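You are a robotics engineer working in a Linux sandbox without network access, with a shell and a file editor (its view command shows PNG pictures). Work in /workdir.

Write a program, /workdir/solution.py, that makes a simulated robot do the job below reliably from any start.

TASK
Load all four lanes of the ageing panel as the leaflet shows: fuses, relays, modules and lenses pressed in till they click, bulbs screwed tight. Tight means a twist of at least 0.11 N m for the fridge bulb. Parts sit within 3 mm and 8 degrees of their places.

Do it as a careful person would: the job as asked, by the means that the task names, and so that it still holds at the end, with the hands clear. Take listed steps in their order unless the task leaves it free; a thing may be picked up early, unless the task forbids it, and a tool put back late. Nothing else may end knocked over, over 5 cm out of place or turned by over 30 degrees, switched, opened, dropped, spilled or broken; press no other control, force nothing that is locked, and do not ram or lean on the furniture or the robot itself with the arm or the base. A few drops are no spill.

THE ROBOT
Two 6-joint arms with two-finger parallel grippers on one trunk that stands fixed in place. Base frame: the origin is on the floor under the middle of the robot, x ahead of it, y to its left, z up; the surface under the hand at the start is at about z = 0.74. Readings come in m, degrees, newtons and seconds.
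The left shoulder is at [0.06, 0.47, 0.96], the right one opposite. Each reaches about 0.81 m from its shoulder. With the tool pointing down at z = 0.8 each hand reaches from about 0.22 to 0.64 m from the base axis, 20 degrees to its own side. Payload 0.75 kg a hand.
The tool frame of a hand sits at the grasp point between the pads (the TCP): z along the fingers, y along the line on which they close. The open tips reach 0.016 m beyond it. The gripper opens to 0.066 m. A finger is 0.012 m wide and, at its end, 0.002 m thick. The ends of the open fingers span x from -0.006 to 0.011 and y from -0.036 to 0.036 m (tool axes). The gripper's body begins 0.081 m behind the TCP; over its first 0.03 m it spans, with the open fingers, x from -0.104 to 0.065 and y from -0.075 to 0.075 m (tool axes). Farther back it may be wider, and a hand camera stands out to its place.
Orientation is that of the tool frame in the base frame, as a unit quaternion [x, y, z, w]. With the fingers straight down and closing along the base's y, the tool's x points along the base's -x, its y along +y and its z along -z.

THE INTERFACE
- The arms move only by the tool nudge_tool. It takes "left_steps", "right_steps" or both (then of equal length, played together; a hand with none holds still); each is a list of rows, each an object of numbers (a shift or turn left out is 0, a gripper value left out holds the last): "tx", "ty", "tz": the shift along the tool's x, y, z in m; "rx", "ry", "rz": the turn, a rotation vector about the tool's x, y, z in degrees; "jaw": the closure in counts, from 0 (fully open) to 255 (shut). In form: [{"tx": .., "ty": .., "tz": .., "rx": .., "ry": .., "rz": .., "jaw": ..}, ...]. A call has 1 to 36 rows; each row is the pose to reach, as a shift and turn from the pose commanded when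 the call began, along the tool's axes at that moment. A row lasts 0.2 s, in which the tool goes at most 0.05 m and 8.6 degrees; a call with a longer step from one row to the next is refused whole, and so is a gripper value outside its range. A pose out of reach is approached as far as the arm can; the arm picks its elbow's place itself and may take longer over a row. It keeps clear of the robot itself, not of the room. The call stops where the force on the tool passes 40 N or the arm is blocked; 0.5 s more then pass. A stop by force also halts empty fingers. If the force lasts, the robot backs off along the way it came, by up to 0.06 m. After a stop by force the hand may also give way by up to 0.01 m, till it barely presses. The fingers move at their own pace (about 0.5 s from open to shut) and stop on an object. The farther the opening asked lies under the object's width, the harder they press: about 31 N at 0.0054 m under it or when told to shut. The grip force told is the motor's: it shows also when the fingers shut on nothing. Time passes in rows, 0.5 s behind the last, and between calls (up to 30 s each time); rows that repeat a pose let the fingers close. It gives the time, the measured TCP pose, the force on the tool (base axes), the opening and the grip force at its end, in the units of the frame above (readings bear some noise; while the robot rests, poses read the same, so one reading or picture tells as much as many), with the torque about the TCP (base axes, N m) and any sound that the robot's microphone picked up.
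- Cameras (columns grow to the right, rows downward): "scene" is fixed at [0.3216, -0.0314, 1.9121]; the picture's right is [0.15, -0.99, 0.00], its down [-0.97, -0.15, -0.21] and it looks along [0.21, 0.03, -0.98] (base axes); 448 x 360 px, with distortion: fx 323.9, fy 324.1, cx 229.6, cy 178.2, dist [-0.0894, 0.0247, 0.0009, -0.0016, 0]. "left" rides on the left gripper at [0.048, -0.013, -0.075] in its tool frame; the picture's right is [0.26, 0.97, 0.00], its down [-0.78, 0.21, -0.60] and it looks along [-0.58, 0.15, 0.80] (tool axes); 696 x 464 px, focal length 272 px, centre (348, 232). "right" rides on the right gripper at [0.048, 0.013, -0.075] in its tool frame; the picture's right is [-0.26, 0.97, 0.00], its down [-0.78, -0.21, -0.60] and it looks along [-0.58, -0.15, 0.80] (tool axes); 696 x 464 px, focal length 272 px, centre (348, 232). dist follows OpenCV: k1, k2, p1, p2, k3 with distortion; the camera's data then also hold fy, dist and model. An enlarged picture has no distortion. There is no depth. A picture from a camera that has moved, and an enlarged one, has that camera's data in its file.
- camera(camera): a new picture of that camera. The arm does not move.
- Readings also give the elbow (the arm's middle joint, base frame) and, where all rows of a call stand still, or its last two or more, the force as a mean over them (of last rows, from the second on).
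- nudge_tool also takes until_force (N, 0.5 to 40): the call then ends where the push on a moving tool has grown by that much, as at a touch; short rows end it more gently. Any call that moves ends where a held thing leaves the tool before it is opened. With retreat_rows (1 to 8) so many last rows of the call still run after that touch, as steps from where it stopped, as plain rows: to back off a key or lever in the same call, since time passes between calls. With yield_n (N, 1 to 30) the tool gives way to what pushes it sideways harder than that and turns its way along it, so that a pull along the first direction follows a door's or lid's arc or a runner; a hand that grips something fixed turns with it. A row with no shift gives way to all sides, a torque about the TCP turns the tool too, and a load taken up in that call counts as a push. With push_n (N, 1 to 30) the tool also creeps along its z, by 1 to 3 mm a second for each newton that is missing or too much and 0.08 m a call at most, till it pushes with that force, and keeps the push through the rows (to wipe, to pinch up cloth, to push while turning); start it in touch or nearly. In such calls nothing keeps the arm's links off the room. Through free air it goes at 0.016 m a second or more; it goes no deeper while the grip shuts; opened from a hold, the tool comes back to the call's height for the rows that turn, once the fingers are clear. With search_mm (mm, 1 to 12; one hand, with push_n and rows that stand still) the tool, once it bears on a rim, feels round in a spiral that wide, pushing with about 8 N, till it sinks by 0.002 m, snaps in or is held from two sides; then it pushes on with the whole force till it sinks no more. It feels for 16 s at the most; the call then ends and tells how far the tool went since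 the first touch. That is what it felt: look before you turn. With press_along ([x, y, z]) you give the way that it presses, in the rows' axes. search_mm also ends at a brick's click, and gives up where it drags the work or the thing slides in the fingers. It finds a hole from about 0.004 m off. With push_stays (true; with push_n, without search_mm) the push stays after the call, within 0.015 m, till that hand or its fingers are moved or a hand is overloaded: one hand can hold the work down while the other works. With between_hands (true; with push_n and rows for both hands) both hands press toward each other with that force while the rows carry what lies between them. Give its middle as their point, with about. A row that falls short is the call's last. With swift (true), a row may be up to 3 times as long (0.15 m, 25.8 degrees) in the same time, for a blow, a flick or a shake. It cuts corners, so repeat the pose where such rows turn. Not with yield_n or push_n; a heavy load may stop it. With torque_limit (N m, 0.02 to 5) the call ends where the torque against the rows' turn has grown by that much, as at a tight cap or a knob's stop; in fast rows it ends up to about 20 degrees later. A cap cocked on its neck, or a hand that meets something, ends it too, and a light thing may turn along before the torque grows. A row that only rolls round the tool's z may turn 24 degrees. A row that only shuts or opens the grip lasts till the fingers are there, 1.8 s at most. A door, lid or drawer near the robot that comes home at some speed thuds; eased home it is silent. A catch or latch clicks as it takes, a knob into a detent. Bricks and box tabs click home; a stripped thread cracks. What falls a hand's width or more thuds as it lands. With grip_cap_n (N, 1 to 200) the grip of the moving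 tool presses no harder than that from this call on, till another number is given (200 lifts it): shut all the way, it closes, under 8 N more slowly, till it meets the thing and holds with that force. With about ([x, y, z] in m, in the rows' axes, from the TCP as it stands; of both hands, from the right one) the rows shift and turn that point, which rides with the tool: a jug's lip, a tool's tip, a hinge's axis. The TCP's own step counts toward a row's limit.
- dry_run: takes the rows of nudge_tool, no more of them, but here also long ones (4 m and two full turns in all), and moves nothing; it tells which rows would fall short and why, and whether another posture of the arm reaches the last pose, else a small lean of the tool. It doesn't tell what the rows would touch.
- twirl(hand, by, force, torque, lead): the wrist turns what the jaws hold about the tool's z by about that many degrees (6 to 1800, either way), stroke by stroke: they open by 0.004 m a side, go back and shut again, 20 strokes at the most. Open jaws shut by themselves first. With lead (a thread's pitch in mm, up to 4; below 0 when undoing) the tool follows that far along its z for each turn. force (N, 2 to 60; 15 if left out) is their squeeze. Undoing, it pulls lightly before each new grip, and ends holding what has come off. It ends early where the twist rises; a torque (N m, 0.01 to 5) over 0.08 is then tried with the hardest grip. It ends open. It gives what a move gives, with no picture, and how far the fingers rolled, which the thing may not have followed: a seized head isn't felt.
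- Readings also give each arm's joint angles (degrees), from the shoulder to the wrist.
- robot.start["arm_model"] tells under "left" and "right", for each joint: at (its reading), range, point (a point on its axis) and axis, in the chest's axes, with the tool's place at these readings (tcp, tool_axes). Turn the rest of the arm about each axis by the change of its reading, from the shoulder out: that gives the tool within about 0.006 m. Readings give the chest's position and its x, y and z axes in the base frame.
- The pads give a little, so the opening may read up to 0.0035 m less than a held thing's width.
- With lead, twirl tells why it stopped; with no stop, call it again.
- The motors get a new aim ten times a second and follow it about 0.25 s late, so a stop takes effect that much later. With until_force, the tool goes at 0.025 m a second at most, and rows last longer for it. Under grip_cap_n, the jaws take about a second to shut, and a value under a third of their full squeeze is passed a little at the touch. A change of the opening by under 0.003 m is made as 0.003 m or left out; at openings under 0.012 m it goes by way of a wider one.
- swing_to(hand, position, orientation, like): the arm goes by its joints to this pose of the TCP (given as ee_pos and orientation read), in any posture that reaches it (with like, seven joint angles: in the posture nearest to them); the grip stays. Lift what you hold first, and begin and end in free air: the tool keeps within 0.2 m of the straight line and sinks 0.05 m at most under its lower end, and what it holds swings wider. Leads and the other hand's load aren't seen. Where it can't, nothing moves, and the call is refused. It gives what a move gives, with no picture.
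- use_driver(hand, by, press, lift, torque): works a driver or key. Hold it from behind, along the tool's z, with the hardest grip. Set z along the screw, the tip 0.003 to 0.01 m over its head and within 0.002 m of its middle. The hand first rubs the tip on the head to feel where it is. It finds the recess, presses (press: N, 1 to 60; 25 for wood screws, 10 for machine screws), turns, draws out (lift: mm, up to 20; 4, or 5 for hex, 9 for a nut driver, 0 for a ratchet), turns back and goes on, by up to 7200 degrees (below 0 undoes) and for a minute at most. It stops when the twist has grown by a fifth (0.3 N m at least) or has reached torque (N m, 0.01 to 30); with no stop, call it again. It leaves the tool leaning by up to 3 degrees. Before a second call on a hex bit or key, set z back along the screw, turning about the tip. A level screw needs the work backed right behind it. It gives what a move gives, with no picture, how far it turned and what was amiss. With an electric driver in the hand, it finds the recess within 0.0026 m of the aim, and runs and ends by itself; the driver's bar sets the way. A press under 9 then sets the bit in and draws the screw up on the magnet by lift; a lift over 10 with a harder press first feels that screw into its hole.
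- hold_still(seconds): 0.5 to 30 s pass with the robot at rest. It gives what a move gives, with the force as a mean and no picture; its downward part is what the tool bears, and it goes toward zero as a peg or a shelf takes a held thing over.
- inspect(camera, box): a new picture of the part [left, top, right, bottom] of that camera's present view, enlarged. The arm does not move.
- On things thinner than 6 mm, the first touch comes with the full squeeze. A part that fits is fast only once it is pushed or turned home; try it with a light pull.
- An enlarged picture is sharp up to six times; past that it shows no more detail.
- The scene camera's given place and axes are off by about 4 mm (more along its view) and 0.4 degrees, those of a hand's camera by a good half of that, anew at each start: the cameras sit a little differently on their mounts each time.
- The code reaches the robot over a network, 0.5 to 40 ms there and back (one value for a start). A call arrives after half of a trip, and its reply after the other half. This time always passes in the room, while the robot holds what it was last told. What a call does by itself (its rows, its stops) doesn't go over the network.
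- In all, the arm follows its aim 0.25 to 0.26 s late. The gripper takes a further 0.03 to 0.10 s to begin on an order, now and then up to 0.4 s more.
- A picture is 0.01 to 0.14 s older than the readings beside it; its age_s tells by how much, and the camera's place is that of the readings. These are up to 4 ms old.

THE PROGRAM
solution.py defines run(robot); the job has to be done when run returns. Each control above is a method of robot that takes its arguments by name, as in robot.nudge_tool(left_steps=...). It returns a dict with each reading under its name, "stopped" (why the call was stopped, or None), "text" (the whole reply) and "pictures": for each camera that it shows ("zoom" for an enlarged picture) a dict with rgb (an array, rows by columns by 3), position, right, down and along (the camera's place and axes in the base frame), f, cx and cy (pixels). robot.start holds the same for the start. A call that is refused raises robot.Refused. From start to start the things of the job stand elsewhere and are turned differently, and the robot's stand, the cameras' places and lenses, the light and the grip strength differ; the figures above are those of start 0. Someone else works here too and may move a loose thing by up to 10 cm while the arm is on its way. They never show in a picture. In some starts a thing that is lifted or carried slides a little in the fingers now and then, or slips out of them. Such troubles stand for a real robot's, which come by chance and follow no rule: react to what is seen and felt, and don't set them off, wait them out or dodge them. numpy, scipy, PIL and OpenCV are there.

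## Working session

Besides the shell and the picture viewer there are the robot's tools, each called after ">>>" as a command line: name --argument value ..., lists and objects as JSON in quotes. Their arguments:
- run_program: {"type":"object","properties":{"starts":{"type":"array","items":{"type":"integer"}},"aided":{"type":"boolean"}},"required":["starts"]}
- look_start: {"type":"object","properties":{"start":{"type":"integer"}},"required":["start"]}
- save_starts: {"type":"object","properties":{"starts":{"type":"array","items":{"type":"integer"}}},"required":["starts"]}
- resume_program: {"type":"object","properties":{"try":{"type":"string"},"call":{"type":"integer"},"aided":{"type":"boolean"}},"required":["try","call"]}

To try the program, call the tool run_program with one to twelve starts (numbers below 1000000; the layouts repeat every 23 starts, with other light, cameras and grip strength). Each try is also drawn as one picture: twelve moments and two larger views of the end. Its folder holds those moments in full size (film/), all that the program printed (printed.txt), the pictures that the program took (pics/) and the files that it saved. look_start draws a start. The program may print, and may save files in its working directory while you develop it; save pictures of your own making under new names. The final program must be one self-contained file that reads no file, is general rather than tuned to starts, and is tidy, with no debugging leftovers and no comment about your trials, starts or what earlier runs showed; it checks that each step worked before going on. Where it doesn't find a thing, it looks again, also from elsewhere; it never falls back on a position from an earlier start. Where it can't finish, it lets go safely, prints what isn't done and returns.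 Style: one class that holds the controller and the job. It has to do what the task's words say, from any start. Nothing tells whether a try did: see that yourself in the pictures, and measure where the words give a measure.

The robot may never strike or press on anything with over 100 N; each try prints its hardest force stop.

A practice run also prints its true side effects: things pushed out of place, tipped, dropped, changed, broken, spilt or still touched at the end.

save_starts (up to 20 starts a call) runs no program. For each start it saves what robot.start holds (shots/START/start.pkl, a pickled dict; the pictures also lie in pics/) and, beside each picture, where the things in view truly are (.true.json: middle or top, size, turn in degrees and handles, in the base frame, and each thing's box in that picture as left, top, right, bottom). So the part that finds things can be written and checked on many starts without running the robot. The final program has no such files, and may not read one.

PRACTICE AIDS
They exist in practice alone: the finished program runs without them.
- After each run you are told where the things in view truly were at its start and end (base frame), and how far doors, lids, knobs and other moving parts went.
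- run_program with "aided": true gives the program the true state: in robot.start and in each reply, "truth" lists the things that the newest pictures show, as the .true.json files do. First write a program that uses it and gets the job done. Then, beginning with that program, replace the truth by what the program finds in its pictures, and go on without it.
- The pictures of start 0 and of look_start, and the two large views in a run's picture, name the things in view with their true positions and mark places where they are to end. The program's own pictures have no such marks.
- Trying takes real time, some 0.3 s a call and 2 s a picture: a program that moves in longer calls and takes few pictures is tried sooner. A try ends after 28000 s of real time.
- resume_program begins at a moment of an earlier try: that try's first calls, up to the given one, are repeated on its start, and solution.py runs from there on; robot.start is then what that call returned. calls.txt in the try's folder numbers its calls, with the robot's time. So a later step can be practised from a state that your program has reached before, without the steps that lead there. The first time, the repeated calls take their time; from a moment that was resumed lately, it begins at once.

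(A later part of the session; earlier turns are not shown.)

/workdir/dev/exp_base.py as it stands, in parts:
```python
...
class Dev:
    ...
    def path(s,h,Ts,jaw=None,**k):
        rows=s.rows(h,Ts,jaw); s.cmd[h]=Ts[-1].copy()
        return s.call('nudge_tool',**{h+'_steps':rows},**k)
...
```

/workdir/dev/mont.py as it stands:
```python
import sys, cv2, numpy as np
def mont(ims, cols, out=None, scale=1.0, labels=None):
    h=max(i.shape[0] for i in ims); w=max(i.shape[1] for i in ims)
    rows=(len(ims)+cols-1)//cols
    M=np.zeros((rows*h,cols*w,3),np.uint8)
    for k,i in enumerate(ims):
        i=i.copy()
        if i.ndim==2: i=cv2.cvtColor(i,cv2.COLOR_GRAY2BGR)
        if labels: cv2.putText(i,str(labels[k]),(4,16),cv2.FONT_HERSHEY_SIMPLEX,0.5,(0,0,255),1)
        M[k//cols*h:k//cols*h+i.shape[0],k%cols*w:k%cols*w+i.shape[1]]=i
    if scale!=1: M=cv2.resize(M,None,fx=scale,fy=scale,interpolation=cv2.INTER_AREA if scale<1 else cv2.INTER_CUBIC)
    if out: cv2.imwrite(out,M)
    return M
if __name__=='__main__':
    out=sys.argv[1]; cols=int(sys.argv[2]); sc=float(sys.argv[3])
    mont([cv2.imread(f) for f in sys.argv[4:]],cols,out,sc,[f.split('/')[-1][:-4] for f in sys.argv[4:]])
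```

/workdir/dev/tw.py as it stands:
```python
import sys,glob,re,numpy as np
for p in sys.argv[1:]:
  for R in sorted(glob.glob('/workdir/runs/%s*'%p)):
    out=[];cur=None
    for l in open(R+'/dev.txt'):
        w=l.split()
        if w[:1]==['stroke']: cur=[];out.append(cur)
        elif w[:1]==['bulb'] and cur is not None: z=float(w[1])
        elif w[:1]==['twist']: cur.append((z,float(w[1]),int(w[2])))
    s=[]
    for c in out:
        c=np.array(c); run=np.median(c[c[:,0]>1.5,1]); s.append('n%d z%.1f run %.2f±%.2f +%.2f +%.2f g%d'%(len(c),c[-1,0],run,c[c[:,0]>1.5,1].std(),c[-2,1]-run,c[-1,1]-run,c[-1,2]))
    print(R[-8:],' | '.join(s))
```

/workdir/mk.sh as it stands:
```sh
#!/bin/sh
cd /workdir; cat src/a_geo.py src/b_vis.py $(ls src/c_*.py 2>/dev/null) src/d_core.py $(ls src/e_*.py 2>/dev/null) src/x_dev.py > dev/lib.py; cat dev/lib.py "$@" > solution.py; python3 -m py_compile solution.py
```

View /workdir/runs/045_start511/film.png

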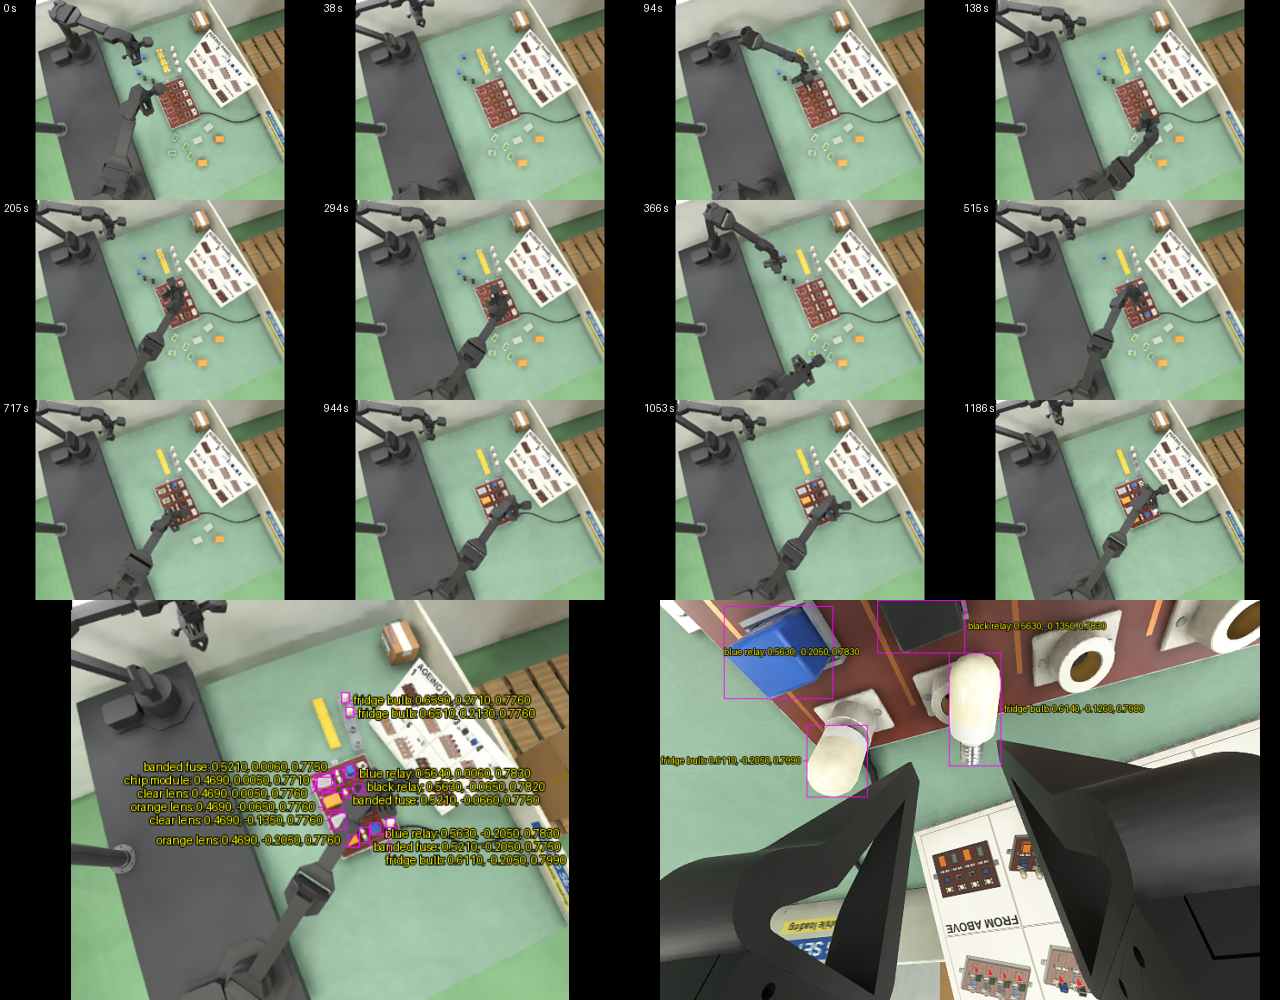

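View /workdir/runs/045_start506/film.png

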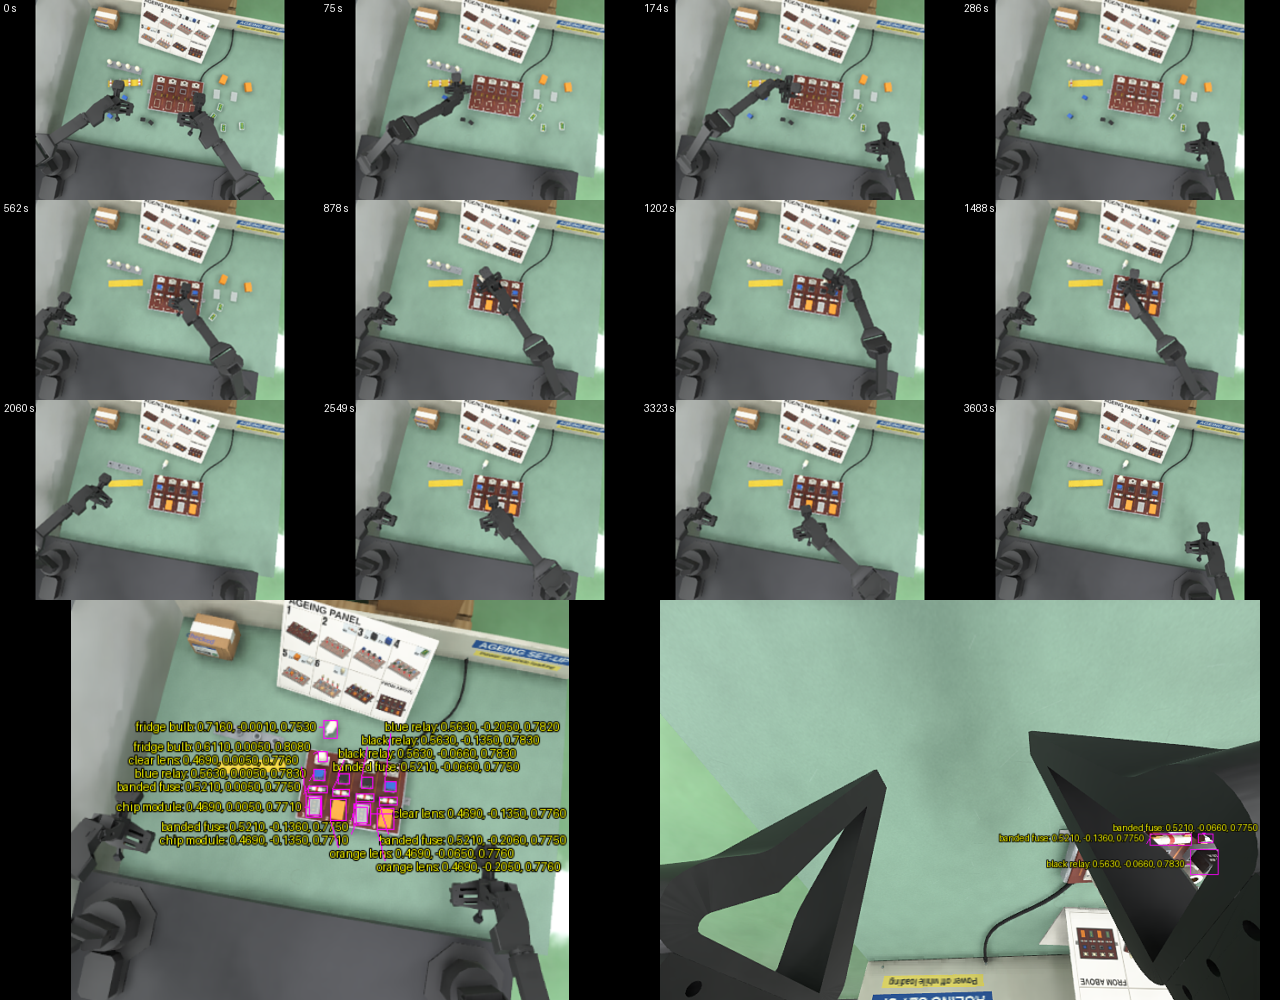

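```bash
cd /workdir && ls runs/045_start511/pics | tail -n 24; cat runs/045_start511/pics/$(ls runs/045_start511/pics | grep json | tail -n 1); echo; cat dev/rv.py | head -30; ls runs/045_start506/pics | grep png | wc -l; grep -n swing runs/045_start506/calls.txt | tail -n 30; grep -n swing runs/045_start508/calls.txt | tail -n 4
```

```text
731_right.json
731_right.png
736_right.json
736_right.png
743_left.json
743_left.png
751_left.json
751_left.png
755_left.json
755_left.png
757_left.json
757_left.png
762_left.json
762_left.png
768_right.json
768_right.png
772_right.json
772_right.png
776_right.json
776_right.png
778_right.json
778_right.png
787_right.json
787_right.png
{"position": [0.5447, -0.1217, 0.8937], "right": [0.3957, 0.9143, 0.0857], "down": [0.5856, -0.3231, 0.7435], "along": [0.7075, -0.2441, -0.6633], "f": 272.3, "cx": 348.0, "cy": 232.0, "age_s": 0.022}
import sys,glob,os; sys.path.insert(0,os.path.dirname(__file__))
from lib import *
from mont import mont
def find(run):
    if os.path.isdir(str(run)): return run
    if run in('last',None): return sorted(glob.glob('/workdir/runs/*'))[-1]
    a=str(run).split(':'); return sorted(glob.glob('/workdir/runs/%03d_*%s'%(int(a[0]),'start'+a[1] if len(a)>1 else '')))[-1]
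class Fake:
    def __init__(s): s.start=pickle.load(open('/workdir/shots/0/start.pkl','rb'))
def load(run):
    R=find(run); S=pickle.load(open(R+'/state.pkl','rb')); fs=sorted(glob.glob(R+'/pics/*.png'),key=lambda f:int(os.path.basename(f).split('_')[0])); fs=fs[len(fs)-len(S["views"]):]
    d=PanelLoader(Fake()); d.errors=S['errors']; d.covariance=S['cov']; d.sightings=S['sightings']; d.panel_guess=S.get('panel_guess',pose(p=(0.535,-0.1,0.7645))); d.V={}; d.S=S
    for v,f in zip(S["views"],fs): v=Record(**v); v.file=f; d.V[v.n]=v
    return d
def get(d,n,final=True):
    v=Record(**vars(d.V[n])); v.rgb=cv2.imread(v.file)[...,::-1].astype(np.float32)
    v.fingers=[(finger_model(v.opening),inv(d.mount(v.camera)))] if v.camera in SIDE else []
    if final: v.T=d.camera_pose(v)[0]
    v.tones=balance(v)
    return v
def draw(view,res,scale=1):
    im=np.clip(view.rgb[...,::-1],0,255).astype(np.uint8).copy()
    if scale!=1: im=cv2.resize(im,None,fx=scale,fy=scale,interpolation=cv2.INTER_CUBIC)
    for r in res:
        uv=(r.edge.uv+0.5)*scale-0.5
        for p,h in zip(uv,getattr(r.edge,'hit',np.zeros(len(uv)))):
            cv2.circle(im,(int(p[0]*16),int(p[1]*16)),14,(255,255,0) if h else (255,0,255),-1,cv2.LINE_AA,4)
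    return im
if __name__=='__main__':
    # rv.py run cols scale [crop] n n n
635
1:1 1.8 s swing_to
2:2 5.0 s swing_to
5:5 7.3 s swing_to
7:7 9.8 s swing_to
9:9 12.8 s swing_to
11:11 15.5 s swing_to
13:13 17.8 s swing_to
14:14 21.0 s swing_to
16:16 23.5 s swing_to
18:18 26.6 s swing_to
20:20 28.2 s swing_to
22:22 31.3 s swing_to
24:24 34.3 s swing_to
26:26 37.8 s swing_to
1119:1119 2000.7 s swing_to
1126:1126 2010.2 s swing_to
1128:1128 2013.7 s swing_to
1181:1181 2170.3 s swing_to
1200:1200 2191.4 s swing_to
1202:1202 2194.9 s swing_to
24:24 35.1 s swing_to
26:26 38.6 s swing_to
928:928 1489.4 s swing_to
1065:1065 1753.7 s swing_to
```

```bash
cd /workdir && cat > dev/pm.py <<'EOF'
import sys,glob,os,cv2,numpy as np
R=glob.glob('/workdir/runs/%s'%sys.argv[1])[0]; cols=int(sys.argv[2]); sc=float(sys.argv[3]); a,b=int(sys.argv[4]),int(sys.argv[5]); st=int(sys.argv[6]) if len(sys.argv)>6 else 1
fs=sorted(glob.glob(R+'/pics/*.png'),key=lambda f:int(os.path.basename(f).split('_')[0]))
fs=[f for f in fs if a<=int(os.path.basename(f).split('_')[0])<=b][::st]
ims=[]
for f in fs:
    im=cv2.resize(cv2.imread(f),(int(696*sc),int(464*sc)),interpolation=cv2.INTER_AREA); cv2.putText(im,os.path.basename(f)[:-4],(4,16),0,0.5,(0,0,255),2); ims.append(im)
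while len(ims)%cols: ims.append(ims[0]*0)
cv2.imwrite('/workdir/v/a.png',np.vstack([np.hstack(ims[i:i+cols]) for i in range(0,len(ims),cols)])); print(len(fs))
EOF
python3 dev/pm.py 045_start511 3 0.7 743 800
```

```text
10
```

View /workdir/v/a.png

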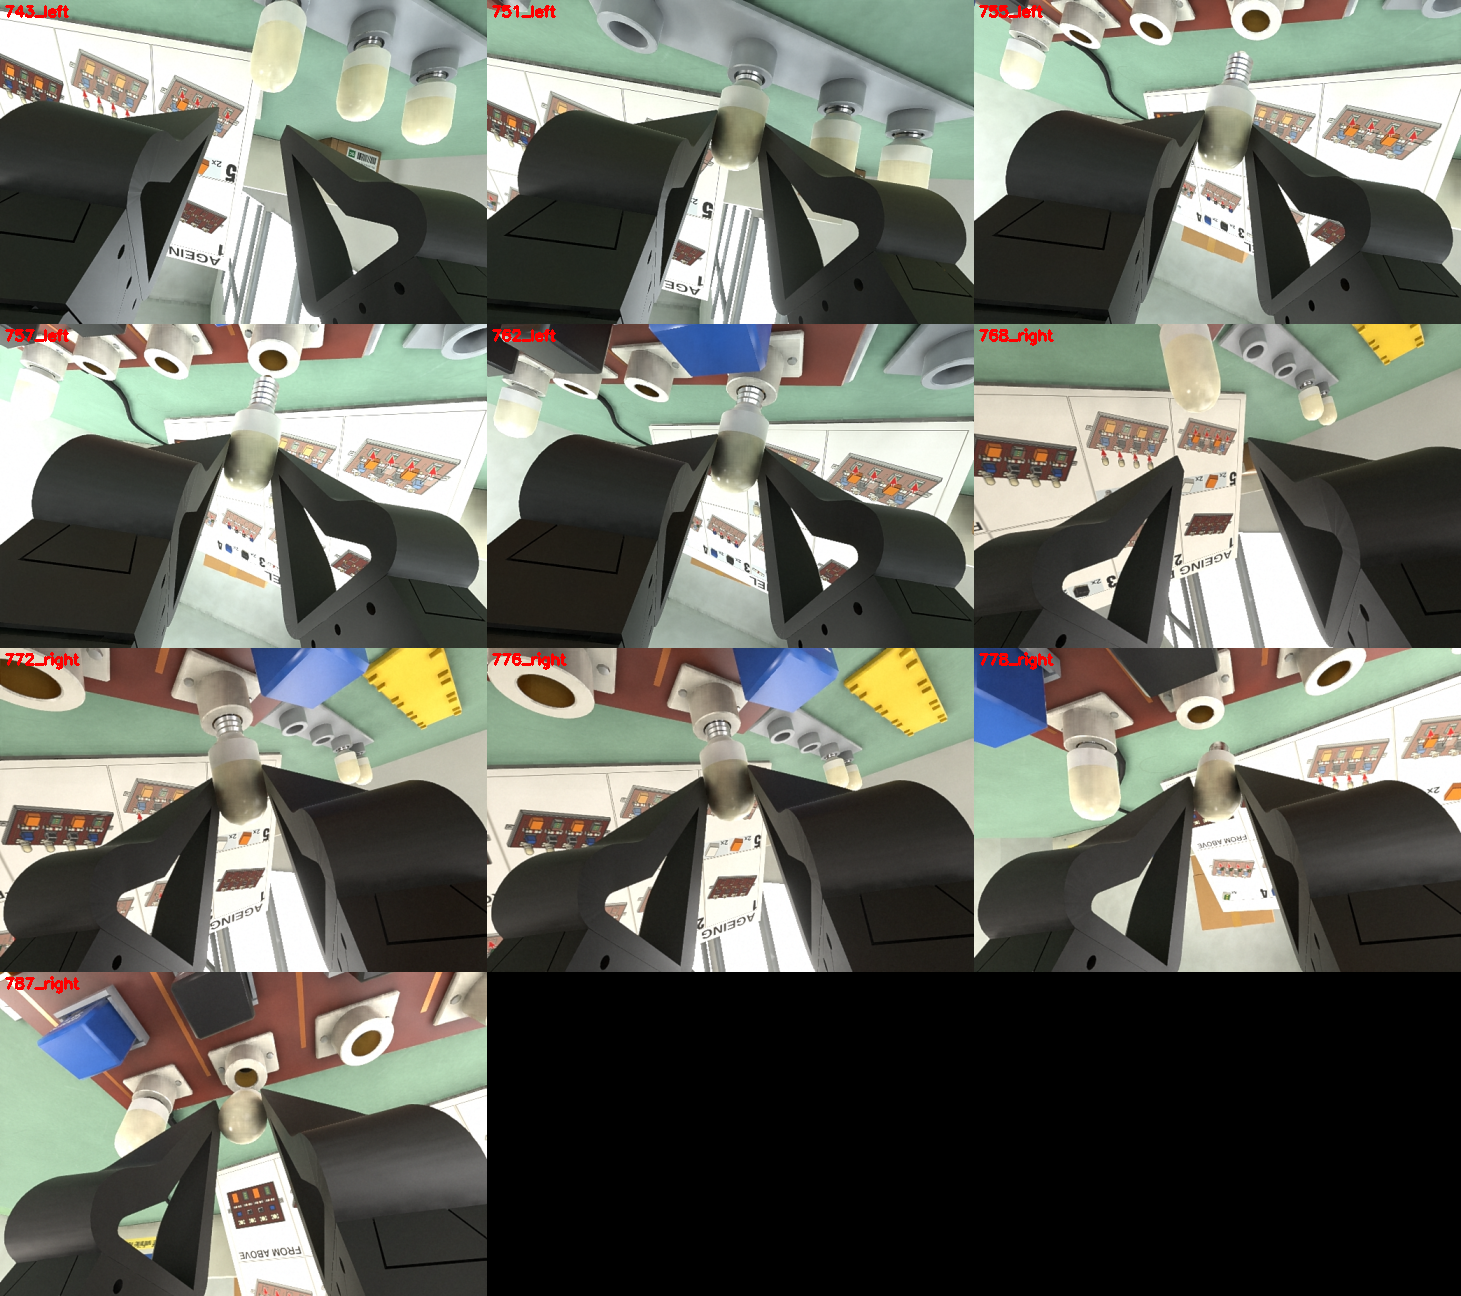

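```bash
cd /workdir && cat dev/full.py && ./mk.sh dev/full.py && python3 dev/pm.py 045_start506 4 0.5 880 1010 3
```

```text
def go(d):
    d.run()
9
```

>>> run_program --starts '[513,511,506]'

```text
start 513: the program ran to its end; ended at 1959 s after 1197 calls; force stops 1, the hardest at 40 N; side effects: none; picture: runs/046_start513/film.png
truly, at the start (base frame, m): banded fuse middle [0.546, 0.323, 0.753], turned 8.0 degrees; banded fuse middle [0.554, 0.266, 0.753], turned 8.0 degrees; banded fuse middle [0.562, 0.21, 0.753], turned 8.0 degrees; banded fuse middle [0.571, 0.151, 0.753], turned 8.0 degrees; blue relay middle [0.369, 0.214, 0.758], turned -121.0 degrees; black relay middle [0.438, 0.122, 0.758], turned -108.0 degrees; black relay middle [0.489, 0.147, 0.758], turned -68.0 degrees; blue relay middle [0.431, 0.214, 0.758], turned -117.0 degrees; chip module middle [0.375, -0.268, 0.746], turned -77.0 degrees; chip module middle [0.511, -0.381, 0.746], turned -53.0 degrees; chip module middle [0.413, -0.451, 0.746], turned -91.0 degrees; chip module middle [0.45, -0.501, 0.746], turned -79.0 degrees; clear lens middle [0.685, -0.328, 0.751], turned -89.0 degrees; orange lens middle [0.713, -0.418, 0.751], turned -110.0 degrees; clear lens middle [0.563, -0.31, 0.751], turned -79.0 degrees; orange lens middle [0.626, -0.538, 0.751], turned -89.0 degrees
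truly, at the end (base frame, m): banded fuse middle [0.521, 0.006, 0.775], turned -90.0 degrees; banded fuse middle [0.521, -0.065, 0.775], turned -90.0 degrees; banded fuse middle [0.521, -0.136, 0.775], turned -90.0 degrees; banded fuse middle [0.521, -0.205, 0.775], turned -90.0 degrees; blue relay middle [0.562, 0.006, 0.783], turned 89.0 degrees; black relay middle [0.564, -0.135, 0.783], turned 91.0 degrees; black relay middle [0.563, -0.066, 0.783], turned -90.0 degrees; blue relay middle [0.563, -0.204, 0.783], turned 91.0 degrees; chip module middle [0.469, 0.005, 0.771], turned -89.0 degrees; chip module middle [0.469, -0.135, 0.771], turned -90.0 degrees; clear lens middle [0.469, 0.005, 0.776], turned -90.0 degrees; orange lens middle [0.469, -0.065, 0.776], turned 90.0 degrees; clear lens middle [0.469, -0.135, 0.776], turned -90.0 degrees; orange lens middle [0.469, -0.205, 0.776], turned -90.0 degrees; fridge bulb middle [0.611, 0.005, 0.799], turned -87.0 degrees; fridge bulb middle [0.611, -0.065, 0.799], turned -156.0 degrees
All four lanes are loaded.

start 511: the program ran to its end; ended at 2274 s after 1378 calls; force stops 2, the hardest at 40 N; side effects: age bulb1 is still touched; picture: runs/046_start511/film.png
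truly, at the start (base frame, m): banded fuse middle [0.571, 0.308, 0.753], turned -3.0 degrees; banded fuse middle [0.568, 0.25, 0.753], turned -3.0 degrees; banded fuse middle [0.565, 0.195, 0.753], turned -3.0 degrees; banded fuse middle [0.562, 0.135, 0.753], turned -3.0 degrees; blue relay middle [0.447, 0.3, 0.758], turned -97.0 degrees; black relay middle [0.396, 0.142, 0.758], turned -109.0 degrees; black relay middle [0.441, 0.099, 0.758], turned -98.0 degrees; blue relay middle [0.369, 0.202, 0.758], turned -95.0 degrees; chip module middle [0.429, -0.309, 0.746], turned -55.0 degrees; chip module middle [0.375, -0.391, 0.746], turned -115.0 degrees; chip module middle [0.475, -0.455, 0.746], turned -54.0 degrees; chip module middle [0.47, -0.389, 0.746], turned -55.0 degrees; clear lens middle [0.658, -0.335, 0.751], turned -76.0 degrees; orange lens middle [0.692, -0.431, 0.751], turned -113.0 degrees; clear lens middle [0.557, -0.381, 0.751], turned -92.0 degrees; orange lens middle [0.527, -0.521, 0.751], turned -107.0 degrees
truly, at the end (base frame, m): banded fuse middle [0.521, 0.005, 0.775], turned -90.0 degrees; banded fuse middle [0.521, -0.135, 0.775], turned -90.0 degrees; banded fuse middle [0.521, -0.205, 0.775], turned -90.0 degrees; blue relay middle [0.563, 0.006, 0.783], turned -89.0 degrees; black relay middle [0.564, -0.065, 0.783], turned 89.0 degrees; black relay middle [0.563, -0.136, 0.783], turned -89.0 degrees; blue relay middle [0.563, -0.204, 0.783], turned -89.0 degrees; chip module middle [0.469, 0.005, 0.771], turned -89.0 degrees; chip module middle [0.469, -0.135, 0.771], turned -90.0 degrees; clear lens middle [0.469, 0.005, 0.776], turned -91.0 degrees; clear lens middle [0.469, -0.135, 0.776], turned -90.0 degrees;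 orange lens middle [0.469, -0.205, 0.776], turned -90.0 degrees; fridge bulb middle [0.659, 0.271, 0.776], turned -97.0 degrees; fridge bulb middle [0.611, -0.065, 0.799], turned -170.0 degrees; fridge bulb middle [0.611, -0.135, 0.799], turned 175.0 degrees; fridge bulb middle [0.611, -0.205, 0.799], turned -92.0 degrees
ABORT carry

start 506: the program ran to its end; ended at 1400 s after 850 calls; force stops 0; side effects: none; picture: runs/046_start506/film.png
truly, at the start (base frame, m): banded fuse middle [0.544, 0.303, 0.753], turned 12.0 degrees; banded fuse middle [0.556, 0.247, 0.753], turned 12.0 degrees; banded fuse middle [0.567, 0.192, 0.753], turned 12.0 degrees; banded fuse middle [0.579, 0.133, 0.753], turned 12.0 degrees; blue relay middle [0.349, 0.263, 0.758], turned -117.0 degrees; black relay middle [0.361, 0.069, 0.758], turned -86.0 degrees; black relay middle [0.352, 0.02, 0.758], turned -123.0 degrees; blue relay middle [0.471, 0.199, 0.758], turned -109.0 degrees; chip module middle [0.446, -0.334, 0.746], turned -121.0 degrees; chip module middle [0.511, -0.371, 0.746], turned -100.0 degrees; chip module middle [0.393, -0.405, 0.746], turned -88.0 degrees; chip module middle [0.421, -0.515, 0.746], turned -80.0 degrees; clear lens middle [0.584, -0.338, 0.751], turned -86.0 degrees; orange lens middle [0.683, -0.37, 0.751], turned -106.0 degrees; clear lens middle [0.587, -0.444, 0.751], turned -91.0 degrees; orange lens middle [0.662, -0.528, 0.751], turned -76.0 degrees
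truly, at the end (base frame, m): banded fuse middle [0.521, 0.004, 0.775], turned -90.0 degrees; banded fuse middle [0.521, -0.065, 0.775], turned -90.0 degrees; banded fuse middle [0.521, -0.136, 0.775], turned -90.0 degrees; banded fuse middle [0.521, -0.205, 0.775], turned -90.0 degrees; blue relay middle [0.563, 0.005, 0.782], turned 91.0 degrees; black relay middle [0.562, -0.065, 0.783], turned -91.0 degrees; black relay middle [0.563, -0.136, 0.783], turned 90.0 degrees; blue relay middle [0.563, -0.204, 0.783], turned 91.0 degrees; chip module middle [0.469, 0.005, 0.771], turned 90.0 degrees; chip module middle [0.469, -0.135, 0.771], turned -90.0 degrees; clear lens middle [0.469, 0.005, 0.776], turned -90.0 degrees; orange lens middle [0.469, -0.065, 0.776], turned 89.0 degrees; clear lens middle [0.469, -0.135, 0.776], turned -90.0 degrees; orange lens middle [0.469, -0.205, 0.776], turned -91.0 degrees; fridge bulb middle [0.667, 0.33, 0.776], turned -95.0 degrees; fridge bulb middle [0.662, 0.272, 0.776], turned -95.0 degrees
ABORT find
```

```bash
cd /workdir; cat dev/tr.py | head -30; for r in runs/046_*; do echo $r $(grep -c snap $r/dev.txt) $(grep TROUBLE $r/dev.txt|awk '{print $2}'); grep -n -E "TROUBLE|NOTE|stopped|Stopped|force on" $r/dev.txt | cut -c1-250; done; head -n 40 runs/046_start513/dev.txt | cut -c1-220
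```

```text
import sys,glob,re,ast
# tr.py run start... : installs with troubles
def seated(n,c,y):
    X={'fuse':(0.521,0.775),'relay':(0.563,0.7825),'module':(0.469,0.771),'lens':(0.469,0.776),'bulb':(0.611,0.799)}.get(n.split()[-1])
    return X and abs(c[0]-X[0])<0.002 and abs(c[2]-X[1])<0.0015
for st in sys.argv[2:]:
    R='/workdir/runs/%03d_start%s'%(int(sys.argv[1]),st); print('---',st,open(R+'/printed.txt').read().strip()); line='';n=0;kind='';last=''
    def flush():
        if 'T-' in line or 'none' in line or 'DROP' in line or 'ref' in line: print(line[:int(__import__('os').environ.get('W',520))])
    for l in open(R+'/dev.txt'):
        w=l.split()
        if not w: continue
        if w[0][0]=='#': n=int(w[0][1:])
        elif w[0]=='=====': flush(); line='%s:'%' '.join(w[1:]); kind=w[-2]; last=''
        elif w[0]=='PLAN':
            m=re.search(r'(left|right) cost (\S+) from \[(.*?)\] yaw (\S+) lean (\S+) .* to (\S+)',l)
            line+=' #%d'%n+(' none' if not m else '%s%s(%s)%s/%s>%s'%(m[1][0],m[2],','.join('%.0f'%(float(x)*1e3) for x in m[3].split()),m[4],m[5],m[6][0]))
        elif w[0]=='TROUBLE': line+=' T-'+w[1]
        elif w[0]=='NOTE': line+=' DROP' if w[1]=='DROP' else ' '+' '.join(w[1:5])
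        elif w[0]=='TRUTH':
            t=str([([round(x*1e3) for x in c],int(y),ti) for nm,c,y,ti in ast.literal_eval(l.strip()[6:]) if kind in nm and not seated(nm,c,y)]).replace(' ','')
            if t!=last and t!='[]': line+=t
            last=t
    flush()
runs/046_start506 16 find home home carry find
469:   TROUBLE find
606:   TROUBLE home
1190:   TROUBLE home
1224:   #799 nu r 6  t 1247.9 p 589.9 -205.1 829.9 F -2 -1 2 M 0.06 -0.1 0.0 w 0.0 21.6 stopped in row 6 (right hand): the held thing left the tool; the commanded pose is now the measured one
1228:   TROUBLE carry
1254:   TROUBLE find
1256:   NOTE ABORT find
runs/046_start511 16 carry carry home home carry
747:   #468 nu r 27  t 670.9 p 469.7 -138.4 809.5 F -2 -1 0 M 0.11 -0.15 0.03 w 0.0 21.5 stopped in row 27 (right hand): the held thing left the tool; the commanded pose is now the measured one
748:   TROUBLE carry
776:   TROUBLE carry
1787:   TROUBLE home
1801:   #1183 nu r 9  t 1931.6 p 606.8 -78.8 826.7 F -4 -2 -5 M 0.1 -0.19 0.02 w 23.2 16.1 stops so far: 1, the hardest at 40 N / stopped in row 7 (right hand): the force on the tool passed its limit at 40 N (the readings are from after the stop); th
2050:   TROUBLE home
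2070:   #1365 nu r 15  t 2259.0 p 609.8 -80.9 824.7 F 5 2 -1 M -0.21 0.09 -0.1 w 23.6 16.4 stops so far: 2, the hardest at 40 N / stopped in row 5 (right hand): the force on the tool passed its limit at 40 N (the readings are from after the stop); th
2077:   #1369 nu r 2  t 2264.6 p 591.8 -80.2 825.1 F 0 0 1 M 0.07 0.07 -0.01 w 0.0 22.6 stops so far: 2, the hardest at 40 N / stopped in row 2 (right hand): the held thing left the tool; the commanded pose is now the measured one
2094:   TROUBLE carry
2096:   NOTE ABORT carry
runs/046_start513 16 lens
908:   TROUBLE lens
1498:   #948 nu r 5  t 1523.3 p 614.7 -12.1 832.7 F -3 -2 2 M -0.05 0.16 -0.06 w 23.3 18.9 stops so far: 1, the hardest at 40 N / stopped in row 3 (right hand): the force on the tool passed its limit at 40 N (the readings are from after the stop); th
   #1 sw l 0  t 1.7 p 272.2 499.9 1001.4 F 5 0 2 M 0.01 0.21 -0.01 w 66.0 0.0 
   #2 sw r 0  t 5.0 p 80.4 -692.2 1000.7 F 2 -4 1 M 0.14 0.08 0.0 w 66.0 0.1 
   panel scene [np.float64(0.4166666666666667), np.float64(0.9388888888888889)] [522.79 -99.68 764.5    0.     0.   179.64]
   sight 4 panel ('0.94 845', array([-9.25,  3.92,  0.1 ,  0.2 ,  0.44, -0.03]))
   #5 sw l 0  t 7.5 p 416.0 53.8 918.7 F -5 6 -1 M 0.12 0.13 0.03 w 66.0 0.1 
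   sight 6 panel ('0.79 713', array([-5.42,  6.84,  8.96, -0.28, -1.23, -1.05]))
   sight 6 fingers ('0.89 374', array([-2.6 ,  1.21,  0.29, -0.37, -0.16,  0.09]))
   #7 sw l 0  t 10.0 p 512.1 79.0 883.7 F -9 5 0 M 0.04 -0.08 0.04 w 66.0 0.0 
   sight 8 panel ('0.69 619', array([ 1.21, -1.  , -2.04, -0.75,  0.44,  0.51]))
   sight 8 fingers ('0.88 369', array([ 0.05, -0.04, -0.01, -0.1 , -0.11, -0.01]))
   #9 sw l 0  t 13.1 p 498.2 31.9 855.7 F 4 -7 -4 M 0.1 0.04 0.15 w 66.0 0.1 
   sight 10 panel ('0.77 694', array([-0.74, -0.12, -0.06, -0.1 , -0.03, -0.18]))
   sight 10 fingers ('0.86 361', array([ 0.08,  0.02,  0.04, -0.08, -0.09, -0.04]))
   #11 sw l 0  t 15.8 p 552.9 53.7 852.3 F 6 -4 -2 M 0.13 0.15 -0.14 w 66.0 0.0 
   sight 12 panel ('0.78 703', array([-0.16,  0.44,  0.35,  0.09, -0.12, -0.2 ]))
   sight 12 fingers ('0.88 371', array([ 0.01,  0.02, -0.02, -0.08, -0.05, -0.03]))
   #13 sw l 0  t 18.2 p 281.5 499.1 1002.3 F 5 0 1 M -0.06 -0.17 0.03 w 66.0 0.1 
   #14 sw r 0  t 21.4 p 409.0 -192.5 917.2 F -3 -4 0 M -0.09 0.16 -0.05 w 66.0 0.0 
   sight 15 panel ('0.83 746', array([-1.61, 10.57, 13.92,  3.28, -2.82,  6.  ]))
   sight 15 fingers ('0.90 371', array([-1.98,  1.81,  2.07, -0.21,  0.23,  0.26]))
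   #16 sw r 0  t 24.0 p 479.1 -256.4 885.4 F 0 0 2 M -0.06 0.04 0.06 w 66.0 0.0 
   sight 17 panel ('0.85 762', array([-0.78,  2.38,  1.37, -0.19,  0.16,  0.38]))
   sight 17 fingers ('0.85 351', array([-0.05,  0.03, -0.02,  0.04,  0.13,  0.04]))
   #18 sw r 0  t 27.0 p 509.2 -101.3 853.6 F -5 -5 2 M -0.04 0.01 -0.15 w 66.0 0.0 
   sight 19 panel ('0.84 757', array([ 0.33, -0.68, -1.23,  0.07,  0.29,  0.31]))
   sight 19 fingers ('0.86 357', array([ 0.05, -0.05, -0.02, -0.03,  0.08,  0.06]))
   #20 sw r 0  t 28.7 p 424.8 -40.5 840.0 F -6 -9 1 M 0.1 -0.09 0.12 w 66.0 0.1 
   sight 21 panel ('0.86 773', array([-0.59, -0.8 , -0.58, -0.06, -0.05, -0.18]))
   sight 21 fingers ('0.87 359', array([0.1 , 0.04, 0.07, 0.07, 0.01, 0.02]))
   #22 sw r 0  t 31.8 p 524.4 -106.0 862.0 F 1 1 2 M -0.07 -0.03 0.04 w 66.0 0.1 
   sight 23 panel ('0.90 813', array([-0.35,  0.79,  0.23, -0.05, -0.13, -0.13]))
   sight 23 fingers ('0.80 331', array([-0.05, -0.06,  0.09, -0.03,  0.11,  0.02]))
   #24 sw r 0  t 34.9 p 471.0 -238.5 835.5 F 7 4 -4 M 0.06 0.03 -0.02 w 66.0 0.1 
   sight 25 panel ('0.91 820', array([ 0.83,  0.03, -0.07, -0.04,  0.05,  0.25]))
   sight 25 fingers ('0.85 353', array([-0.08,  0.03, -0.04, -0.01,  0.12,  0.05]))
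   #26 sw r 0  t 38.4 p 89.3 -694.5 1002.0 F 1 -6 1 M -0.17 0.04 -0.02 w 66.0 0.1 
   #27 nu l 5  t 40.0 p 277.4 499.3 1002.3 F 5 1 4 M 0.01 0.21 0.01 w 66.0 0.1 
   #28 nu r 5  t 41.5 p 88.6 -690.8 1003.1 F 0 -5 1 M -0.2 0.07 0.0 w 66.0 0.0 
   ===== fuse 3
PLAN fuse left from [0.563 0.153 0.753] yaw 9 lean 40 q [42, 50, 79, -54, 36, 91] to 0 [0.514 0.007 0.781] yaw -90 lean 40 q [36, 58, 56, 45, 47, -80]
```

```bash
cd /workdir && sed -n '1768,1815p' runs/046_start511/dev.txt | cut -c1-230; echo ------; sed -n '1484,1512p' runs/046_start513/dev.txt | cut -c1-330; python3 dev/tw.py 046
```

```text
   #1161 nu r 16  t 1900.9 p 617.8 -74.8 828.4 F -13 -6 1 M -0.05 -0.12 -0.05 w 40.0 0.1 
   al [-1.1   0.66 -2.49 -0.01  0.35  0.01]
   bulb -0.41 0.8 0.77
   #1163 nu r 1 {'grip_cap_n': 42} t 1902.0 p 616.9 -73.7 828.2 F -15 -8 3 M 0.12 -0.23 -0.14 w 23.6 28.5 
   #1164 nu r 16  t 1905.7 p 613.7 -75.5 817.8 F -9 -10 2 M 0.24 0.0 0.22 w 23.2 28.0 
   twist 0.23 42 [-1.37 -0.33 -2.15 -0.04  0.14 -0.21]
   #1165 nu r 1  t 1906.6 p 614.1 -76.3 818.8 F -10 -11 2 M 0.06 -0.12 0.1 w 40.3 0.1 
   #1166 nu r 16  t 1910.4 p 618.5 -75.0 828.6 F -12 -6 2 M -0.02 -0.15 -0.07 w 40.3 0.0 
   al [-1.83  0.91 -2.64  0.09  0.28 -0.08]
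   #1167 nu r 2  t 1911.3 p 618.7 -75.5 829.5 F -7 -3 2 M -0.02 -0.05 -0.03 w 40.3 0.1 
   al [-2.13  1.63 -3.5   0.57  0.09 -0.24]
   #1168 nu r 2  t 1912.2 p 617.1 -73.2 828.0 F -5 -2 2 M -0.04 -0.16 -0.1 w 40.3 0.1 
   al [-0.4  -0.73 -2.    0.39 -0.02 -0.32]
   bulb -0.34 0.82 0.76
   #1170 nu r 1 {'grip_cap_n': 44} t 1913.3 p 617.1 -73.2 827.8 F 0 -2 4 M -0.26 0.09 0.11 w 23.6 28.3 
   #1171 nu r 16  t 1917.0 p 614.6 -75.3 817.2 F -9 -10 3 M 0.27 -0.01 0.21 w 23.2 28.2 
   twist 0.21 44 [-1.76 -0.32 -1.79  0.04 -0.25 -0.19]
   #1172 nu r 1  t 1917.7 p 614.9 -75.7 816.5 F 2 0 2 M -0.07 0.07 -0.09 w 40.0 0.1 
   #1173 nu r 7  t 1919.6 p 614.2 -75.1 853.7 F 2 1 -5 M 0.09 -0.16 0.06 w 40.0 0.2 
   TROUBLE home
   TRUTH []
PLAN bulb right from [ 0.611 -0.063  0.799] yaw 30 lean 40 q [36, 54, 59, -7, 28, 20] to 1 [ 0.611 -0.063  0.799] yaw 30 lean 40 q [36, 54, 59, -7, 28, 20]
   #1175 nu r 11  t 1922.4 p 614.5 -77.4 856.3 F -9 -7 0 M 0.12 -0.03 -0.01 w 36.0 0.0 
   sight 1176 panel ('0.84 529', array([-0.03, -0.11, -0.44,  0.01,  0.13,  0.03]))
   find bulb 0.92 0.90 [-1.66 -0.35  0.74 -0.94  2.65 -0.  ] at [609.8 -63.8 799.5] 
   #1177 nu r 8  t 1924.9 p 613.0 -76.7 821.8 F -3 -3 4 M -0.05 0.12 -0.02 w 36.0 0.0 
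   al [ 0.4   0.71 -1.7   0.11 -0.32 -0.06]
   #1178 nu r 2  t 1925.8 p 613.1 -77.0 820.9 F -8 -7 2 M 0.07 0.03 -0.04 w 36.0 0.1 
   al [ 0.26  1.05 -0.83  0.32 -0.27  0.01]
   #1179 nu r 1 {'grip_cap_n': 20} t 1927.4 p 613.2 -76.6 820.9 F -10 -6 2 M 0.16 -0.01 0.02 w 23.6 16.6 
   held bulb 0.92 0.93 [ 0.18  0.18 -0.27  0.14  0.17  0.66] at [610.2 -64.  799.2] 
   #1181 nu r 5  t 1929.1 p 610.1 -77.4 824.3 F 15 10 -19 M 0.03 -0.17 -0.05 w 23.6 14.7 
   #1182 sw r 0  t 1929.8 p 609.5 -77.6 825.0 F 16 11 -11 M -0.09 -0.11 -0.03 w 23.6 14.7 
   #1183 nu r 9  t 1931.6 p 606.8 -78.8 826.7 F -4 -2 -5 M 0.1 -0.19 0.02 w 23.2 16.1 stops so far: 1, the hardest at 40 N / stopped in row 7 (right hand): the force on the tool passed its limit at 40 N (the readings are from afte
   sight 1184 panel ('0.83 745', array([-0.15, -0.06, -0.46, -0.02, -0.02,  0.04]))
   held bulb 0.94 0.94 [ 5.97  3.37 -5.35  2.07 -3.04  0.23] at [609.4 -64.3 799.5] 
   #1185 nu r 7  t 1933.9 p 606.5 -79.3 826.5 F 28 21 -13 M -0.01 0.16 -0.1 w 23.2 15.9 stops so far: 1, the hardest at 40 N
   sight 1186 panel ('0.83 747', array([-0.26, -0.03, -0.45,  0.03, -0.01,  0.02]))
   held bulb 0.94 0.93 [-0.15  0.12 -0.06  0.13  0.62  0.74] at [609.3 -64.5 799.6] 
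   al [ -1.14  -1.38 -13.97  -0.4   -1.28  -0.62]
   #1187 nu r 2  t 1935.2 p 606.3 -79.3 826.6 F 22 16 -13 M 0.03 0.08 -0.05 w 23.2 16.7 stops so far: 1, the hardest at 40 N
   al [ -1.01  -1.45 -13.84  -0.43  -1.15  -0.65]
   #1188 nu r 2  t 1936.1 p 606.0 -79.5 827.0 F 28 21 -13 M -0.04 0.1 -0.1 w 23.2 17.0 stops so far: 1, the hardest at 40 N
   al [ -0.7   -1.21 -13.42  -0.4   -1.07  -0.76]
   #1189 nu r 2  t 1937.1 p 605.0 -79.7 827.4 F 25 18 -15 M 0.18 -0.13 -0.01 w 23.2 16.2 stops so far: 1, the hardest at 40 N
   al [  0.46  -0.49 -13.01  -0.01  -1.26  -0.63]
   #1190 nu r 2  t 1938.0 p 604.7 -79.9 827.6 F 22 17 -16 M 0.19 -0.11 -0.05 w 23.2 16.1 stops so far: 1, the hardest at 40 N
   al [  0.68   0.07 -12.75   0.31  -1.19  -0.52]
------
   #939 nu l 7  t 1501.3 p 605.0 12.8 877.0 F 5 -4 -5 M -0.08 -0.16 0.04 w 36.5 0.1 
PLAN bulb right from [0.604 0.009 0.81 ] yaw 31 lean 50 q [42, 59, 51, -22, 23, 36] to 1 [ 0.607 -0.062  0.799] yaw 16 lean 50 q [40, 53, 66, -51, 25, 74]
   #940 nu l 33  t 1508.5 p 307.9 418.7 931.9 F 6 0 0 M -0.04 -0.2 0.01 w 36.5 0.1 
   #941 nu r 35  t 1516.0 p 613.5 -11.4 872.7 F 3 3 2 M -0.02 0.13 -0.09 w 36.7 0.1 
   sight 942 panel ('0.81 80', array([ 0.22, -0.64,  0.33,  0.01, -0.23, -0.09]))
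   find bulb 0.92 0.93 [-0.49 -1.3  -2.23 -1.64  3.89  0.  ] at [603.7   8.1 808.2] 
   #943 nu r 10  t 1518.8 p 614.4 -14.4 827.6 F -2 -2 3 M -0.09 0.11 -0.02 w 36.7 0.1 
   al [-0.16  2.28 -1.99  0.23 -0.1  -0.05]
   #944 nu r 2  t 1519.7 p 614.7 -13.3 828.1 F 0 2 2 M -0.09 0.03 0.0 w 36.7 0.0 
   al [-0.41  1.11 -2.5  -0.04 -0.07 -0.02]
   #945 nu r 2  t 1520.7 p 614.3 -13.4 825.4 F 0 0 3 M -0.14 0.11 -0.02 w 36.7 0.0 
   al [ 0.09  1.18  0.31  0.16 -0.09 -0.48]
   #946 nu r 1 {'grip_cap_n': 20} t 1522.0 p 614.6 -12.8 825.4 F 2 2 3 M -0.02 0.21 0.01 w 23.3 18.6 
   held bulb 0.91 0.89 [ 0.93  0.59 -0.26  1.41 -3.06  0.37] at [604.8   8.4 807.9] 
   #948 nu r 5  t 1523.3 p 614.7 -12.1 832.7 F -3 -2 2 M -0.05 0.16 -0.06 w 23.3 18.9 stops so far: 1, the hardest at 40 N / stopped in row 3 (right hand): the force on the tool passed its limit at 40 N (the readings are from after the stop); the commanded pose is now the measured one
   #949 sw r 0  t 1524.0 p 612.9 -13.5 831.2 F 4 4 -6 M 0.06 -0.12 0.03 w 23.3 18.7 stops so far: 1, the hardest at 40 N
   #950 nu r 13  t 1527.2 p 610.7 -82.4 845.2 F 5 6 -1 M -0.06 0.12 -0.11 w 23.3 18.6 stops so far: 1, the hardest at 40 N
   sight 951 panel ('0.82 643', array([ 0.41,  0.05, -0.58, -0.1 ,  0.07,  0.09]))
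   held bulb 0.82 0.83 [ 0.27  0.19 -0.14  0.74 -0.88  0.96] at [604.7 -59.9 830.3] 
   #952 nu r 4  t 1529.4 p 610.8 -83.4 835.8 F -5 -3 2 M -0.13 0.06 -0.07 w 23.3 18.3 stops so far: 1, the hardest at 40 N
   sight 953 panel ('0.81 720', array([ 0.2 ,  0.1 , -0.41, -0.06,  0.05, -0.05]))
   held bulb 0.83 0.84 [ 0.04  0.02  0.01  0.1  -0.4   0.99] at [605.1 -61.5 821.2] 
   al [ 1.43  1.18  7.1   0.16  0.05 -0.96]
   #954 nu r 2  t 1531.2 p 610.2 -82.7 834.9 F -4 -3 1 M -0.18 0.04 -0.07 w 23.3 18.7 stops so far: 1, the hardest at 40 N
   al [ 2.25 -0.05  6.08 -0.45 -0.33 -0.73]
   #955 nu r 2  t 1532.2 p 611.8 -82.5 835.9 F -5 -4 1 M -0.08 0.09 -0.06 w 23.3 18.8 stops so far: 1, the hardest at 40 N
   al [ 0.8  -0.64  7.02 -0.89 -0.21 -0.81]
   #956 nu r 5  t 1533.7 p 611.8 -83.5 831.6 F -4 -3 2 M 0.05 -0.12 0.15 w 23.3 19.2 stops so far: 1, the hardest at 40 N
   #957 nu r 6  t 1535.5 p 611.4 -83.5 822.8 F -9 -8 1 M 0.16 -0.09 0.11 w 23.3 18.5 stops so far: 1, the hardest at 40 N
start506 n22 z-0.5 run 0.10±0.02 +0.11 +0.11 g38
start511 n13 z-0.3 run 0.08±0.03 +0.23 +0.21 g20 | n16 z-0.5 run 0.11±0.02 +0.10 +0.16 g26 | n28 z-0.3 run 0.11±0.03 +0.12 +0.10 g44 | n28 z8.5 run 0.21±0.03 +0.01 +-0.03 g20
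start513 n13 z-0.1 run 0.06±0.03 +0.41 +0.36 g20 | n14 z-0.3 run 0.10±0.03 +0.34 +0.24 g20 | n21 z-0.1 run 0.07±0.03 +0.23 +0.27 g20 | n20 z-0.1 run 0.20±0.05 +0.14 +0.22 g22
```

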